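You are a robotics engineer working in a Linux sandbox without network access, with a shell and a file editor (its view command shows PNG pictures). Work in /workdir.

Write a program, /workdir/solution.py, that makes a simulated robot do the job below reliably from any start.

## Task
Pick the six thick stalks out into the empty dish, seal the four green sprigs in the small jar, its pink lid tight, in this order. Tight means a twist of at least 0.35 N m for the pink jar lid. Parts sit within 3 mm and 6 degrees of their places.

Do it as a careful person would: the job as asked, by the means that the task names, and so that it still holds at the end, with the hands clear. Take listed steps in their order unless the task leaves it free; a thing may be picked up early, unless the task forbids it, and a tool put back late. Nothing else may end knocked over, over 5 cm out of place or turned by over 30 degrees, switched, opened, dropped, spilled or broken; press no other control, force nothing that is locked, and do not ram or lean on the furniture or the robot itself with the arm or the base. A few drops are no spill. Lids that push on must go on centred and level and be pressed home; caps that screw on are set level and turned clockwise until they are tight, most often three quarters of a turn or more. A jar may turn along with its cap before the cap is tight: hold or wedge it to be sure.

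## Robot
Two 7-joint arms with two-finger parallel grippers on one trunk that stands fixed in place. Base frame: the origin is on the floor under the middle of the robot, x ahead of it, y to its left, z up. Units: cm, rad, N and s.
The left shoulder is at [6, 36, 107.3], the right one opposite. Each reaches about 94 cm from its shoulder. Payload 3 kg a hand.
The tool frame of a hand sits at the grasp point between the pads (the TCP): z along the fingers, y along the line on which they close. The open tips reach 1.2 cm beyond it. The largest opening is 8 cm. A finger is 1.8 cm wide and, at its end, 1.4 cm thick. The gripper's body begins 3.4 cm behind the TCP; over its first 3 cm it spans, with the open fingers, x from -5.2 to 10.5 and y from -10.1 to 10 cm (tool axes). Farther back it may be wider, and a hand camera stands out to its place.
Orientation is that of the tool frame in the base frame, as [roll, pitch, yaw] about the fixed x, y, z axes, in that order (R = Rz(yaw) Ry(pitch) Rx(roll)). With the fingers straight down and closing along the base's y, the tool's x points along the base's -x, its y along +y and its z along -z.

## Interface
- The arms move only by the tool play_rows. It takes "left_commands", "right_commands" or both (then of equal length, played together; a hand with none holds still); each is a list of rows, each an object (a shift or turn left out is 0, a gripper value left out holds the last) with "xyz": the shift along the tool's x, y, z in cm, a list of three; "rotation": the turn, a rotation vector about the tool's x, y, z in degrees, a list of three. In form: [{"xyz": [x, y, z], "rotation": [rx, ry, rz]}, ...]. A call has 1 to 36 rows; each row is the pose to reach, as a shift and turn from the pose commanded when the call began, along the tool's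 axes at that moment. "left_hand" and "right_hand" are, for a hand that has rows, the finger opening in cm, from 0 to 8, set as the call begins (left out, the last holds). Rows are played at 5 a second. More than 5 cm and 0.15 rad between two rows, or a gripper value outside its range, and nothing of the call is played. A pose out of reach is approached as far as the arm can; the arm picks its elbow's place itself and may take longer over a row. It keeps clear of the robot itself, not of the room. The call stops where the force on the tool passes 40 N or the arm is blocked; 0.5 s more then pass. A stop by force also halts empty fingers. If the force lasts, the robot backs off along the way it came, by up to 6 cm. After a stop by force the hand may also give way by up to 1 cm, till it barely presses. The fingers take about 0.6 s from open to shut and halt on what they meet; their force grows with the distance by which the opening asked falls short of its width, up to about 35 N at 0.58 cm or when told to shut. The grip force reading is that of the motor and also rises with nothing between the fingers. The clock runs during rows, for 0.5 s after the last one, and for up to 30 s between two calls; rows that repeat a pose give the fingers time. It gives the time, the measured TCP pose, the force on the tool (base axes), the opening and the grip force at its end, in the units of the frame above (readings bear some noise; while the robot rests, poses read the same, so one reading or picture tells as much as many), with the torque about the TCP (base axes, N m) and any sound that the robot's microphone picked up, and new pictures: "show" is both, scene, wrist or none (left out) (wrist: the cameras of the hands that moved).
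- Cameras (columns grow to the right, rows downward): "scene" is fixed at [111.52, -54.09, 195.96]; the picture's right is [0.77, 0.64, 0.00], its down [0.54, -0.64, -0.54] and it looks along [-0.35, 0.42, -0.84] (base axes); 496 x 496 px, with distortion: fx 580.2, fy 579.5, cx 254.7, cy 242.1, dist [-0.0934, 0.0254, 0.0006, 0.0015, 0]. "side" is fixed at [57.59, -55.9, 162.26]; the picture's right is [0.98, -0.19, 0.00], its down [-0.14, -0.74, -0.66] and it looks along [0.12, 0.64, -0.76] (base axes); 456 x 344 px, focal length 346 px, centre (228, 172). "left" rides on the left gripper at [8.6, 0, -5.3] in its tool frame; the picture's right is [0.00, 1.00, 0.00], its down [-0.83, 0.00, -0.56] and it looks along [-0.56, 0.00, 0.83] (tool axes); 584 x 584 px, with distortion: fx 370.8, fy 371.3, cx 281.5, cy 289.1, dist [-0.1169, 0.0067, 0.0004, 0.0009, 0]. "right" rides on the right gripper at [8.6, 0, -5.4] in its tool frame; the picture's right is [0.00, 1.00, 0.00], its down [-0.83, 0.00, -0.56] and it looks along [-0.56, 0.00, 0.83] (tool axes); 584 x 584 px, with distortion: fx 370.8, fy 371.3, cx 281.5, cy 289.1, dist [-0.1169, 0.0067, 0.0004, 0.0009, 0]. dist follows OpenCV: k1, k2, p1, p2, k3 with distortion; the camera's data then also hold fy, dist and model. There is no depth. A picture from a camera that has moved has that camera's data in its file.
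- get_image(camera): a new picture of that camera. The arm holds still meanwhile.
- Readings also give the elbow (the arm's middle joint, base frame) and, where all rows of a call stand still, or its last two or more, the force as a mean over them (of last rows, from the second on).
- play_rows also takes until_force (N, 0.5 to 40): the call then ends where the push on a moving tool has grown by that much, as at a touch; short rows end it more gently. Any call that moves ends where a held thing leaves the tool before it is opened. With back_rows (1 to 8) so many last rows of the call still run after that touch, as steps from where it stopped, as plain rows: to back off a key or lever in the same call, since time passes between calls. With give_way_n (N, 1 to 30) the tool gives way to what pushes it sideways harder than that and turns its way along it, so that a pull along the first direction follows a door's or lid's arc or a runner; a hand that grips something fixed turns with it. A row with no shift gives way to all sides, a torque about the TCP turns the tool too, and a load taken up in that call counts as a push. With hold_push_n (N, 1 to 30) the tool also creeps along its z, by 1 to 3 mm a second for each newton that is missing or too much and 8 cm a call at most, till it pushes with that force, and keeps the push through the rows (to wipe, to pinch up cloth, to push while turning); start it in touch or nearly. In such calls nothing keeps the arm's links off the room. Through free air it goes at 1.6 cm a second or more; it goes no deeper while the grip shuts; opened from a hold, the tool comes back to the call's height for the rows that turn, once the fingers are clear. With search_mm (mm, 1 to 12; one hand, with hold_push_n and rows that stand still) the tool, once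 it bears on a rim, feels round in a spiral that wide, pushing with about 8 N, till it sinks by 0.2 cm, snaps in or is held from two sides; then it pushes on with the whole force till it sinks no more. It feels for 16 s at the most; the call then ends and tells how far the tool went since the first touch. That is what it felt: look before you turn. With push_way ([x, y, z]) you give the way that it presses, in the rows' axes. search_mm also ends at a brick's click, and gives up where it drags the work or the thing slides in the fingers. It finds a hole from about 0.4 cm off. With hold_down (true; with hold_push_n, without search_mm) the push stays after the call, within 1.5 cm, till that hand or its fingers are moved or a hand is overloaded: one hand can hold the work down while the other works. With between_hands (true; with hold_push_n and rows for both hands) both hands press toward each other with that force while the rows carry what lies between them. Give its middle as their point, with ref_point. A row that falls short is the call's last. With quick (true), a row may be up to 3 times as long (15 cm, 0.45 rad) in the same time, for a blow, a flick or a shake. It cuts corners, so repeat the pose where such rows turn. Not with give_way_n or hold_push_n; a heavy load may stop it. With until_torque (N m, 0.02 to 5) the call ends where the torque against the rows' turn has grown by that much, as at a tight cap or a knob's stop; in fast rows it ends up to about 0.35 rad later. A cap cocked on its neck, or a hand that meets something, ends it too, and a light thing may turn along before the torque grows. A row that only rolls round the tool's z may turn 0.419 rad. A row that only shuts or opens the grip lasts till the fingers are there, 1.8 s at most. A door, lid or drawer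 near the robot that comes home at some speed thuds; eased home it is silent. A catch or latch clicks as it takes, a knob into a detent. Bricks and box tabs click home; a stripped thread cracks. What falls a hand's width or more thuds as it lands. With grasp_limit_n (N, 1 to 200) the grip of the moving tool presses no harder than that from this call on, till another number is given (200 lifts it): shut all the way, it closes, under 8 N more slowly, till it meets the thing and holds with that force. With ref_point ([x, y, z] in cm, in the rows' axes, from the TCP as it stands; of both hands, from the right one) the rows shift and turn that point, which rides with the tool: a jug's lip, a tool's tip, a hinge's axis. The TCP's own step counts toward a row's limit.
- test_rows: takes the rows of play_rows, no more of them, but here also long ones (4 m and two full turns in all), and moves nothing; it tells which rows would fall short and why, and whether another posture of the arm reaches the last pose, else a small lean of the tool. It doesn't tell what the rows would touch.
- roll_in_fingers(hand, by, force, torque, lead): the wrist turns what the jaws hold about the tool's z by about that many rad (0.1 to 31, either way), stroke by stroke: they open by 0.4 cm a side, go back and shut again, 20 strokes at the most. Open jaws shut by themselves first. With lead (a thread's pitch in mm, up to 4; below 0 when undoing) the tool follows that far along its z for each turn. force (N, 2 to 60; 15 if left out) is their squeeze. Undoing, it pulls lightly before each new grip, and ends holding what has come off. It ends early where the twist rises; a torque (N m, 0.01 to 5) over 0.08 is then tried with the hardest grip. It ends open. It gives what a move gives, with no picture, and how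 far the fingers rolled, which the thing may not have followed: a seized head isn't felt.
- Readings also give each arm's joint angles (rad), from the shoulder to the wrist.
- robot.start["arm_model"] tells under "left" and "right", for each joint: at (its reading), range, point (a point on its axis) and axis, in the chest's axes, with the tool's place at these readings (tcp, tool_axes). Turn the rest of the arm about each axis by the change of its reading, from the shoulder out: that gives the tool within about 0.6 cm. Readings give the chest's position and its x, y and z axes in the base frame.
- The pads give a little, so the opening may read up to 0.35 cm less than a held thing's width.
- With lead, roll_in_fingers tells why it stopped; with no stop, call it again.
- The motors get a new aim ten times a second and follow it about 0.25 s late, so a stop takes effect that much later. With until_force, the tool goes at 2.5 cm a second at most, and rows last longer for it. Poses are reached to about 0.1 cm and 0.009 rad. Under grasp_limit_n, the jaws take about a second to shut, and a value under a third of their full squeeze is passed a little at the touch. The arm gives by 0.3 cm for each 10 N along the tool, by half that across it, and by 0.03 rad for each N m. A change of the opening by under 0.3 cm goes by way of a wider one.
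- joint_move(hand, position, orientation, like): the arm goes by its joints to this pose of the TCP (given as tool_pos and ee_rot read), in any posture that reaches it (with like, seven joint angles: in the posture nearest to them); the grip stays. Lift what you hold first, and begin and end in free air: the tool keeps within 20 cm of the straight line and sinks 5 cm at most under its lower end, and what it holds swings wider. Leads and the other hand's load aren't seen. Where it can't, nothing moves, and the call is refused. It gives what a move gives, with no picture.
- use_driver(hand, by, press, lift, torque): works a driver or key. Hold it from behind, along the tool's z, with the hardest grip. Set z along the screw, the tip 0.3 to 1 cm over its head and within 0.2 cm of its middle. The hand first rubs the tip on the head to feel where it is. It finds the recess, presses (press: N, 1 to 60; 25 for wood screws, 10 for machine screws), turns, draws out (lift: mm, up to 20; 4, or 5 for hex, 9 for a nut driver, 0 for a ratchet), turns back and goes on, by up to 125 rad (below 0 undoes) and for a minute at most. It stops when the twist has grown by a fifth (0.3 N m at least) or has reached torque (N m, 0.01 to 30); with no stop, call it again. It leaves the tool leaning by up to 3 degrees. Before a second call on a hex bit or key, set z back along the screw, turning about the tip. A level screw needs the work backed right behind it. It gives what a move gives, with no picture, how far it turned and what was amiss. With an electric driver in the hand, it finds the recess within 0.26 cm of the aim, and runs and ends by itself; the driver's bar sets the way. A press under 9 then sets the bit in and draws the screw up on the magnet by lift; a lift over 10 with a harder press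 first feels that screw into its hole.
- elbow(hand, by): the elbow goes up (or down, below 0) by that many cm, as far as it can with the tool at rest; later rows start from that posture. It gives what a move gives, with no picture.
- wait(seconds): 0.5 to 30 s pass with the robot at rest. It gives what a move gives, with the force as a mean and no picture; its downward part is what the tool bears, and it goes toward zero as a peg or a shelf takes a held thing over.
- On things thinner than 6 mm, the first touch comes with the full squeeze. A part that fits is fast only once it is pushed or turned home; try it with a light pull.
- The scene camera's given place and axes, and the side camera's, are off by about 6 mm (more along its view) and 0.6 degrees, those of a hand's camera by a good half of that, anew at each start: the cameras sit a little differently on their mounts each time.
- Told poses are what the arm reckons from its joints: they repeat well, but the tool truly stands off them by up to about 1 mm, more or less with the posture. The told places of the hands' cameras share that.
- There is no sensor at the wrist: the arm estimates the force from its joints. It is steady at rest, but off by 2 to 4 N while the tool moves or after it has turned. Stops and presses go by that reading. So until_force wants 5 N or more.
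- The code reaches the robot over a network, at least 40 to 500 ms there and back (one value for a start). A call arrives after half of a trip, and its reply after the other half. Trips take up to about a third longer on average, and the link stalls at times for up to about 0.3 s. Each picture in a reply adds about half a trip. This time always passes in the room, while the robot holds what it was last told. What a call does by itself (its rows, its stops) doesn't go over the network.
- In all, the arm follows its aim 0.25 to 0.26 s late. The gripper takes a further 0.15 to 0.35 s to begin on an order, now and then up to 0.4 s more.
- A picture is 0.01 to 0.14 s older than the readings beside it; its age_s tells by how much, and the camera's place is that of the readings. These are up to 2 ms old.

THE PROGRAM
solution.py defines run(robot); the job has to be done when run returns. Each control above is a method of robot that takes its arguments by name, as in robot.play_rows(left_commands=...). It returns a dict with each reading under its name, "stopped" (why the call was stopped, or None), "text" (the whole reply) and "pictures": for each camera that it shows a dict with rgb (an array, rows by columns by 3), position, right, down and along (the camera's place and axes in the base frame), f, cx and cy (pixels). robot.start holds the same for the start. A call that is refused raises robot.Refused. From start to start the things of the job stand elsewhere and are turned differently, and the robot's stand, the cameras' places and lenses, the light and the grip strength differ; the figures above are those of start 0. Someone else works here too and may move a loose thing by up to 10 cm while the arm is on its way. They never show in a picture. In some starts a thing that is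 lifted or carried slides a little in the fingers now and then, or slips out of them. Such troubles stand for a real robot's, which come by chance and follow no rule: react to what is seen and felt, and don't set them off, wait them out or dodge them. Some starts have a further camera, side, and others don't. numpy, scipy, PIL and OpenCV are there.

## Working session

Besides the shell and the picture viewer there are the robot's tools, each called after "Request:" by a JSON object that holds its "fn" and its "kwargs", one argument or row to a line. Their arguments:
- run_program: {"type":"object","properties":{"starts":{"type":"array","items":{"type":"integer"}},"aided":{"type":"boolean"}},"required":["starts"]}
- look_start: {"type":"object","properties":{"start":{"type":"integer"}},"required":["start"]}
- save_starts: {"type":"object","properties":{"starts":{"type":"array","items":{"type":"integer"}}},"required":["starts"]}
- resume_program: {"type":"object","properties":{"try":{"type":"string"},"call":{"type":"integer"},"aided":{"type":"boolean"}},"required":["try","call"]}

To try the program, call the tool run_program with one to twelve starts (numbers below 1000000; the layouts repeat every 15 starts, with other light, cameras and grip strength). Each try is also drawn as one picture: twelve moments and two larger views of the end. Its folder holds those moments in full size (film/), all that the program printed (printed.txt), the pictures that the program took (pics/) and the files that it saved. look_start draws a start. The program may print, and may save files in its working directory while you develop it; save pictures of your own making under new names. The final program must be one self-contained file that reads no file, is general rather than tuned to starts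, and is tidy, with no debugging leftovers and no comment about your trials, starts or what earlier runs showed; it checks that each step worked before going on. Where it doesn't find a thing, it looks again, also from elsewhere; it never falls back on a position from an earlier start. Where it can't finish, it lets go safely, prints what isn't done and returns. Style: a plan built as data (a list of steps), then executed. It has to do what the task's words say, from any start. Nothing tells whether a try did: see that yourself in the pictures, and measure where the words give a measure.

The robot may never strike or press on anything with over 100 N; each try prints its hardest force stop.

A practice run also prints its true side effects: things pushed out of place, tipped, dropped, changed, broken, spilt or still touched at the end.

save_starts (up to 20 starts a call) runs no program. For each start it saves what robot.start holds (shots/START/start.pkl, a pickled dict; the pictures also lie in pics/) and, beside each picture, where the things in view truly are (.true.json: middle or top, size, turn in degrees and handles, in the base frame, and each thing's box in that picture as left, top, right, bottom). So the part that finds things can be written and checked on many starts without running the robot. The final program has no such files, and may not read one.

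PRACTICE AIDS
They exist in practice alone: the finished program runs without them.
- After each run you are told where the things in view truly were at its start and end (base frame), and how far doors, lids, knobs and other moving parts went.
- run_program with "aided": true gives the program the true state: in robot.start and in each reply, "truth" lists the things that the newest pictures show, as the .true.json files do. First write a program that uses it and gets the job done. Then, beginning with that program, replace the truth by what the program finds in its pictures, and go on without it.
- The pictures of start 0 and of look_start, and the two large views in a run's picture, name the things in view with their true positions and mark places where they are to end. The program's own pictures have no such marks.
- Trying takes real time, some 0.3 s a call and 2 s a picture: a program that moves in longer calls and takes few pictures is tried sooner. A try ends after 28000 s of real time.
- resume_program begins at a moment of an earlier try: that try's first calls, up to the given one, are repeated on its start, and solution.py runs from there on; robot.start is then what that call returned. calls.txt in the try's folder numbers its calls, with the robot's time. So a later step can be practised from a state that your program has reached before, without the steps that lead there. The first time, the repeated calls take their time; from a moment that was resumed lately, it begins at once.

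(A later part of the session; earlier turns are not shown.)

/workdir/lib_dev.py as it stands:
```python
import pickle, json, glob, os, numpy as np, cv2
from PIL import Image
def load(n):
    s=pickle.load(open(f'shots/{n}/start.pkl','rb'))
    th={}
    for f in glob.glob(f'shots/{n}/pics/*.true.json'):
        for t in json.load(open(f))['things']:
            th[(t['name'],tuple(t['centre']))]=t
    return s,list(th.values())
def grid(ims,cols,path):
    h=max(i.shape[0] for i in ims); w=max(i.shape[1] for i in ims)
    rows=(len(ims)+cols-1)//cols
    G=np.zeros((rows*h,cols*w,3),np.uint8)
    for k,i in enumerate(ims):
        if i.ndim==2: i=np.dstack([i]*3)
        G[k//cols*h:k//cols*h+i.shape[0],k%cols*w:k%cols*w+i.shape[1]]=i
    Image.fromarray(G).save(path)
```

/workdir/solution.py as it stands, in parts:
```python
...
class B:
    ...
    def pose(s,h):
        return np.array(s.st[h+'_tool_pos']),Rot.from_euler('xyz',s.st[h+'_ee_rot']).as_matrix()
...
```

View /workdir/v/a.png

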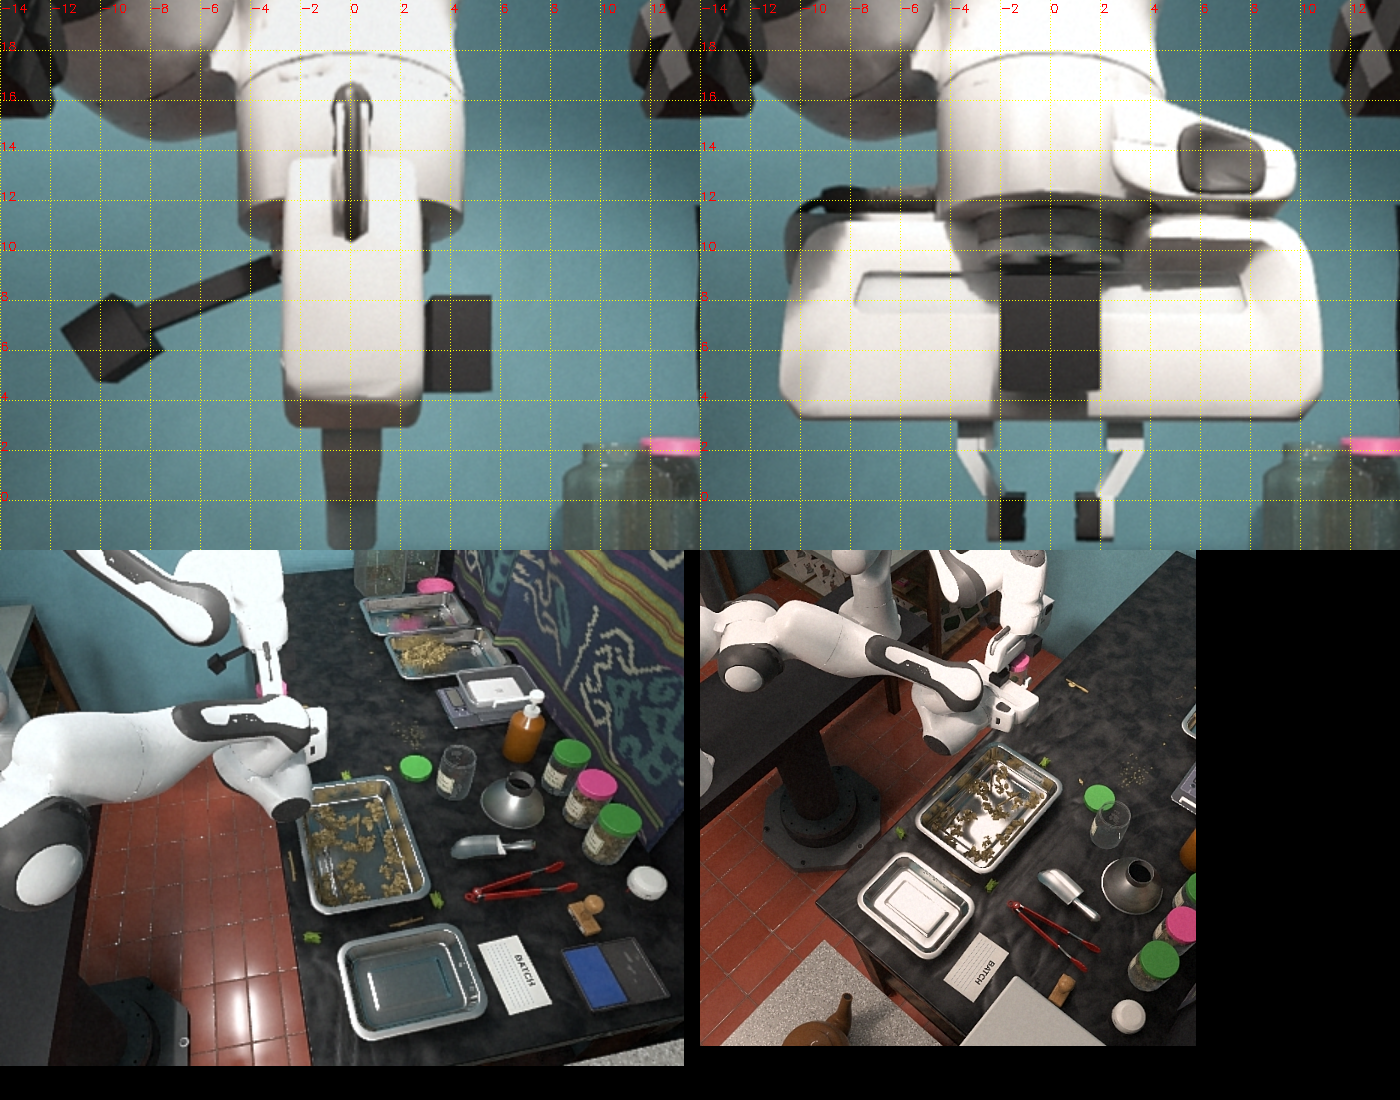

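```bash
cd /workdir; mkdir -p src
cat > src/a_head.py <<'E'
"""Pick six stalks into the empty dish, then seal four sprigs in the small jar.

Lengths are in cm, angles in rad and places in the base frame unless said otherwise.
"""
import itertools
from dataclasses import dataclass, field, replace

import cv2
import numpy as np
from scipy import ndimage
from scipy.optimize import least_squares, minimize
from scipy.spatial.transform import Rotation

DEG = np.pi / 180
UP = np.array([0.0, 0.0, 1.0])
FINGERS_DOWN = np.diag([-1.0, 1.0, -1.0])


class Failed(Exception):
    """A step could not be done."""


# ---------------------------------------------------------------- geometry

def turn(vector):
    return Rotation.from_rotvec(vector).as_matrix()


def heading(angle):
    return np.stack([np.cos(angle), np.sin(angle)], -1)


def bearing(vector):
    return np.arctan2(vector[..., 1], vector[..., 0])


def wrap(angle, period=2 * np.pi):
    return (angle + period / 2) % period - period / 2


def norm(vector):
    return np.linalg.norm(vector, axis=-1)


def at_height(xy, z):
    xy = np.asarray(xy, float)[..., :2]
    return np.concatenate([xy, np.broadcast_to(z, xy.shape[:-1])[..., None]], -1)


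def attitude(yaw, lean=(0.0, 0.0)):
    """Tool axes: fingers down, turned by yaw, then tipped so that they point toward lean."""
    return turn([lean[1], -lean[0], 0.0]) @ turn(UP * yaw) @ FINGERS_DOWN


def yaw_and_lean(axes):
    fingers = axes[:, 2]
    lean = fingers[:2] * np.arccos(np.clip(-fingers[2], -1, 1)) / max(norm(fingers[:2]), 1e-9)
    upright = turn([-lean[1], lean[0], 0.0]) @ axes
    return bearing(-upright[:, 0]), lean
E
cat > src/c_arm.py <<'E'


# ---------------------------------------------------------------- arms

class Arm:
    """One arm with its gripper and camera. It keeps track of the pose last commanded."""

    YAW_SPAN = 142 * DEG

    def __init__(self, robot, side):
        self.robot, self.side = robot, side
        self.reply = robot.start
        model = robot.start["arm_model"][side]
        joints, fingers = np.array(model["point"]), np.array(model["tool_axes"])[2]
        self.shoulder = robot.start["chest position"] + joints[0] @ np.array(robot.start["chest axes"])
        self.length = norm(joints[3] - joints[1]) + norm(joints[4] - joints[3])
        hand = model["tcp"] - joints[4]
        self.hand_length = hand @ fingers
        self.wrist_offset = norm(hand - self.hand_length * fingers)
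        self.middle_yaw = np.mean(model["range"][6]) * -(fingers @ model["axis"][6])
        self.place, self.axes = self.measured()

    def read(self, name):
        return self.reply[f"{self.side}_{name}"]

    def measured(self):
        return np.array(self.read("tool_pos")), Rotation.from_euler("xyz", self.read("ee_rot")).as_matrix()

    @property
    def width(self):
        return self.read("grip_width")

    def azimuth(self, place):
        return bearing(np.asarray(place)[..., :2] - self.shoulder[:2])

    def slack(self, place, axes):
        """How much farther the arm could stretch in this pose."""
        fingers = axes[..., 2]
        back = place - self.hand_length * fingers - self.shoulder
        along = (back * fingers).sum(-1)
        across = norm(back - along[..., None] * fingers)
        return self.length - np.hypot(along, across - self.wrist_offset)

    def twist(self, place, yaw):
        """How far the last joint is from the middle of its range."""
        return wrap(yaw - self.azimuth(place) - self.middle_yaw)

    def reaches(self, place, axes, spare=0.6):
        return self.slack(place, axes) > spare and abs(self.twist(place, yaw_and_lean(axes)[0])) < self.YAW_SPAN

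    def follow(self, waypoints, step=4.0, swing=0.14, opening=None, **options):
        """Move through (place, axes) waypoints. Returns why it stopped early, or None."""
        path, (place, axes) = [], (self.place, self.axes)
        for goal, goal_axes in waypoints:
            spin = Rotation.from_matrix(axes.T @ goal_axes).as_rotvec()
            count = int(np.ceil(max(norm(goal - place) / step, norm(spin) / swing, 1e-6)))
            path += [(place + (goal - place) * t, axes @ turn(spin * t)) for t in np.arange(1, count + 1) / count]
            place, axes = path[-1]
        for first in range(0, len(path), 36):
            part = path[first:first + 36]
            rows = [{"xyz": (self.axes.T @ (p - self.place)).tolist(),
                     "rotation": Rotation.from_matrix(self.axes.T @ a).as_rotvec(degrees=True).tolist()}
                    for p, a in part]
            order = {f"{self.side}_commands": rows}
            if opening is not None and first == 0:
                order[f"{self.side}_hand"] = float(opening)
            self.reply = self.robot.play_rows(**order, **options)
            self.settle(part)
            if self.reply["stopped"]:
                return self.reply["stopped"]
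        return None

    def settle(self, path):
        """Work out the commanded pose after a call, which may have ended part of the way along."""
        place, axes = self.measured()
        if self.reply["stopped"]:
            way = path[-1][0] - self.place
            self.place = self.place + way * ((place - self.place) @ way) / max(way @ way, 1e-9)
        else:
            self.place, self.axes = path[-1]
        if norm(place - self.place) > 0.45:
            self.place = place
        if Rotation.from_matrix(self.axes.T @ axes).magnitude() > 0.04:
            self.axes = axes

    def move(self, place, axes=None, **options):
        return self.follow([(np.asarray(place, float), self.axes if axes is None else axes)], **options)

    def travel(self, place, axes, height, **options):
        """Rise to height, cross over turning the wrist the way its range allows, and come down."""
        start, end = (at_height(p, max(p[2], height)) for p in (self.place, place))
        (yaw0, lean0), (yaw1, lean1) = yaw_and_lean(self.axes), yaw_and_lean(axes)
        yaw1 = yaw0 + self.twist(end, yaw1) - self.twist(start, yaw0) + self.azimuth(end) - self.azimuth(start)
        legs = int(np.ceil(abs(yaw1 - yaw0) / 1.1 + 1e-6))
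        route = [(start + (end - start) * t, attitude(yaw0 + (yaw1 - yaw0) * t, lean0 + (lean1 - lean0) * t))
                 for t in np.linspace(0, 1, legs + 1)]
        return self.follow(route + [(np.asarray(place, float), axes)], **options)
E
cat > collect.py <<'E'

import pickle
def view_pose(arm,target,dist,rel,oblique):
    """rel: yaw relative to azimuth; oblique: view ray off nadir, toward the fingers' side"""
    for extra in np.arange(0,40,3)*DEG:
        yaw=arm.azimuth(target)+rel
        axes=attitude(yaw,heading(yaw)*(oblique-23*DEG)+heading(arm.azimuth(target))*extra)
        ray=axes@np.array([-np.sin(23*DEG),0,np.cos(23*DEG)])
        p=target-ray*dist-axes@np.array([8.6,0,-5.3])
        if arm.slack(p,axes)>1.5: break
    return p,axes
def run(robot):
    A={s:Arm(robot,s) for s in('left','right')}; log=[]; truth={}
    def note(r):
        for t in r.get('truth') or []: truth[(t['name'],round(t['centre'][0]),round(t['centre'][1]))]=t
    note(robot.start)
    for s in A: log.append(dict(tag='start',cam=s,pic=robot.start['pictures'][s],pose=A[s].measured(),truth=robot.start['truth'],width=8))
    def shot(a,p,axes,tag):
        st=a.travel(np.array(p,float),axes,93); txt=a.reply['text']
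        if st or 'reach' in txt: print(tag,a.side,st,[l for l in txt.split('\n') if 'reach' in l])
        r=robot.get_image(camera=a.side); note(r)
        log.append(dict(tag=tag,cam=a.side,pic=r['pictures'][a.side],pose=a.measured(),cmd=(a.place,a.axes),q=a.read('joint angles'),truth=r['truth'],width=a.width))
    def park(a): a.travel(np.array([38,a.shoulder[1]*1.3,118.]),attitude(0),100)
    for s,g in(('right',-1),('left',1)):
        shot(A[s],[62,g*12,120],attitude(-g*25*DEG,(-8*DEG,0)),'over') if s=='left' else None
        shot(A[s],[45,g*50,120],attitude(g*20*DEG,(-12*DEG,0)),'over')
    shot(A['right'],[62,-12,120],attitude(25*DEG,(-8*DEG,0)),'over')
    tray=[t for t in truth.values() if t['name']=='picking tray'][0]; c=np.array(tray['centre'][:2]); u=heading(tray['yaw']*DEG); v=heading(tray['yaw']*DEG+np.pi/2)
    jar=[t for t in truth.values() if t['name']=='sample jar'][0]['centre']
    V=[(c-8*u+k*v,30,0,12,'mid') for k in(-28,-10,10,28)]+[(c+k*v,20,80,15,'tray') for k in(-6,6)]+[(c+11*u+k*v,30,165,0,'mid') for k in(28,10,-10,-28)]+[(c+k*v,20,165,8,'tray') for k in(-6,6)]
    for s,g in(('right',-1),('left',1)):
        a=A[s]
        for t,d,rel,ob,tag in V:
            if (t[1]>3)==(g>0): shot(a,*view_pose(a,at_height(t,76),d,-g*rel*DEG,ob*DEG),tag)
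        if g<0: park(a)
    for rel,ob in((-150,10),(-60,23),(40,23)):
        shot(a,*view_pose(a,at_height(jar,84.8),16,rel*DEG,ob*DEG),'jar')
    pickle.dump(log,open('log.pkl','wb'))
E
cat src/a_head.py src/c_arm.py collect.py > solution.py
```

```text
(no output)
```

Request:
{"fn": "run_program", "kwargs": {
  "starts": [0,2],
  "aided": true
}}

```text
start 0: the program ran to its end; ended at 65 s after 39 calls; force stops 0; side effects: none; picture: runs/006_start0/film.png
truly, at the start (base frame, cm): empty steel dish middle [75.3, -23.3, 77.5], turned -89.0 degrees; thick stalk middle [74.1, 11.9, 76.6], turned 74.0 degrees; thick stalk middle [78.0, -12.1, 76.3], turned 4.0 degrees; thick stalk middle [76.3, 1.7, 76.6], turned -40.0 degrees; thick stalk middle [67.3, -1.8, 76.6], turned -82.0 degrees; thick stalk middle [59.1, 4.5, 76.3], turned 91.0 degrees; thick stalk middle [67.5, 13.2, 76.6], turned -54.0 degrees; sample jar middle [78.9, 33.8, 80.4], turned 0.0 degrees; green sprig middle [74.6, 26.0, 76.9], turned 98.0 degrees; green sprig middle [69.2, 40.3, 76.9], turned 121.0 degrees; green sprig middle [84.8, -9.1, 76.9], turned 97.0 degrees; green sprig middle [60.6, -12.0, 76.9], turned -14.0 degrees; pink jar lid middle [64.7, 29.5, 76.8], turned -74.0 degrees; picking tray middle [72.5, 6.0, 78.2], turned 0.0 degrees
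truly, at the end (base frame, cm): empty steel dish middle [75.3, -23.3, 77.5], turned -89.0 degrees; thick stalk middle [74.1, 11.9, 76.6], turned 74.0 degrees; thick stalk middle [78.0, -12.1, 76.3], turned 4.0 degrees; thick stalk middle [76.3, 1.7, 76.6], turned -40.0 degrees; thick stalk middle [67.3, -1.8, 76.6], turned -82.0 degrees; thick stalk middle [59.1, 4.5, 76.3], turned 91.0 degrees; thick stalk middle [67.5, 13.2, 76.6], turned -54.0 degrees; sample jar middle [78.9, 33.8, 80.4], turned 0.0 degrees; green sprig middle [74.6, 26.0, 76.9], turned 98.0 degrees; green sprig middle [69.2, 40.3, 76.9], turned 121.0 degrees; green sprig middle [84.8, -9.1, 76.9], turned 97.0 degrees; green sprig middle [60.6, -12.0, 76.9], turned -14.0 degrees; pink jar lid middle [64.7, 29.5, 76.8], turned -74.0 degrees; small screw lid middle [91.0, 26.0, 76.7], turned -90.0 degrees; open packing jar middle [97.5, 18.5, 81.2], turned -75.0 degrees; scale tare button middle [107.1, 43.6, 77.7], slid to -0.0 (shut 0.0, open 0.2)
truly, parts that move: scale tare button slides from 0 (shut) to 2 (open) mm: -0 at the start, -0 to -0 on the way, -0 at the end

start 2: the program ran to its end; ended at 67 s after 39 calls; force stops 0; side effects: none; picture: runs/006_start2/film.png
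truly, at the start (base frame, cm): empty steel dish middle [72.4, 21.7, 77.5], turned -42.0 degrees; thick stalk middle [59.8, 41.0, 76.6], turned -65.0 degrees; thick stalk middle [51.0, 26.1, 76.3], turned 139.0 degrees; thick stalk middle [70.1, 36.7, 76.3], turned -128.0 degrees; thick stalk middle [42.8, 44.1, 76.6], turned -46.0 degrees; thick stalk middle [41.0, 71.2, 76.3], turned 145.0 degrees; thick stalk middle [33.3, 44.0, 76.3], turned 136.0 degrees; sample jar middle [39.8, 63.8, 80.4], turned -50.0 degrees; green sprig middle [32.9, 71.1, 76.9], turned -38.0 degrees; green sprig middle [39.5, 51.3, 77.2], turned -167.0 degrees; green sprig middle [43.2, 33.7, 76.9], turned 24.0 degrees; green sprig middle [52.7, 55.5, 77.2], turned 131.0 degrees; pink jar lid middle [31.0, 57.1, 76.8], turned -50.0 degrees; picking tray middle [51.5, 46.2, 78.2], turned 45.0 degrees; small screw lid middle [49.5, 72.1, 76.7], turned -45.0 degrees; open packing jar middle [59.4, 71.4, 81.2], turned -30.0 degrees
truly, at the end (base frame, cm): empty steel dish middle [72.4, 21.7, 77.5], turned -42.0 degrees; thick stalk middle [59.8, 41.0, 76.6], turned -65.0 degrees; thick stalk middle [51.0, 26.1, 76.3], turned 139.0 degrees; thick stalk middle [70.1, 36.7, 76.3], turned -128.0 degrees; thick stalk middle [42.8, 44.1, 76.6], turned -46.0 degrees; thick stalk middle [41.0, 71.2, 76.3], turned 145.0 degrees; thick stalk middle [33.3, 44.0, 76.3], turned 136.0 degrees; sample jar middle [39.8, 63.8, 80.4], turned -50.0 degrees; green sprig middle [32.9, 71.1, 76.9], turned -38.0 degrees; green sprig middle [39.5, 51.3, 77.2], turned -167.0 degrees; green sprig middle [43.2, 33.7, 76.9], turned 24.0 degrees; green sprig middle [52.7, 55.5, 77.2], turned 131.0 degrees;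 pink jar lid middle [31.0, 57.1, 76.8], turned -50.0 degrees; small screw lid middle [49.5, 72.1, 76.7], turned -45.0 degrees; open packing jar middle [59.4, 71.4, 81.2], turned -30.0 degrees; picking tray middle [51.5, 46.2, 78.2], turned 45.0 degrees
```

```bash
cd /workdir; cat runs/006_*/printed.txt; python3 -c "
from lib_dev import *
L=pickle.load(open('runs/006_start2/log.pkl','rb'))
for l in L[2:]: print(l['tag'],l['cam'],np.round(l['pose'][0],1),np.round(l['pose'][0]-l['cmd'][0],2),l['q'])
grid([cv2.resize(l['pic']['rgb'],None,fx=.5,fy=.5,interpolation=cv2.INTER_AREA) for l in L[1:]],5,'v/a.png')
"
```

```text
over right [ 44.9 -50.  120.1] [-0.08 -0.04  0.07] [0.358, -0.396, -0.553, 2.047, -0.23, 1.648, 0.218]
over left [ 62.   11.9 119.9] [-0.01 -0.06 -0.08] [-0.042, 0.29, 0.524, 1.375, -0.079, 1.639, 0.033]
over left [ 45.  50. 120.] [-0.01 -0.02  0.  ] [-0.49, -0.328, 0.15, 2.053, -0.023, 1.614, -0.003]
over right [ 62. -12. 120.] [-0.01  0.   -0.02] [0.668, 0.265, -0.339, 1.381, 0.133, 1.637, -0.099]
mid left [66.8 20.4 98.4] [-0.01 -0.1  -0.06] [-0.131, 0.471, 0.454, 1.66, -0.201, 1.255, 0.129]
mid left [54.  33.4 98.6] [-0.06 -0.04  0.05] [-0.33, 0.016, 0.384, 2.251, -0.005, 1.07, 0.005]
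mid left [39.8 48.  98.5] [-0.05 -0.02 -0.  ] [-0.497, -0.349, 0.157, 2.642, 0.061, 1.038, -0.052]
mid left [26.8 61.2 98.5] [-0.01 -0.03  0.01] [-0.831, -0.452, -0.052, 2.733, -0.023, 1.058, 0.023]
tray left [56.5 39.4 88.8] [-0.01 -0.11 -0.08] [-0.236, 0.197, 0.192, 2.342, -0.284, 0.665, -1.1]
tray left [48.5 48.1 88.9] [ 0.01 -0.07  0.05] [-0.346, 0.038, 0.091, 2.559, -0.251, 0.595, -1.103]
mid left [36.9 68.5 97.8] [ 0.04 -0.07  0.02] [-0.569, -0.265, -0.293, 2.747, -0.579, 0.305, -2.379]
mid left [48.  57.  97.8] [ 0.04 -0.08  0.03] [-0.318, -0.199, -0.182, 2.691, -0.482, 0.29, -2.45]
mid left [61.1 44.4 97.8] [ 0.05 -0.06  0.01] [-0.117, 0.04, -0.045, 2.419, -0.353, 0.311, -2.545]
mid left [73.4 32.7 97.7] [ 0.   -0.09 -0.04] [-0.019, 0.34, 0.073, 1.991, -0.318, 0.445, -2.597]
tray left [51.9 40.3 88.5] [-0.01 -0.08  0.02] [-0.148, 0.052, 0.012, 2.677, -0.38, 0.166, -2.531]
tray left [43.9 48.1 88.5] [ 0.03  0.02 -0.  ] [-0.375, -0.093, -0.007, 2.868, -0.49, 0.124, -2.449]
jar left [38.2 59.6 93.5] [-0.01 -0.03  0.04] [-0.579, -0.262, -0.058, 2.82, -0.342, 0.415, -2.262]
jar left [42.1 62.9 94.2] [ 0.06 -0.05  0.02] [-0.646, -0.084, 0.003, 2.541, 0.003, 0.686, -1.0]
jar left [40.2 66.1 94.2] [ 0.02 -0.03  0.01] [-0.733, -0.07, 0.014, 2.525, 0.0, 0.682, 0.665]
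```

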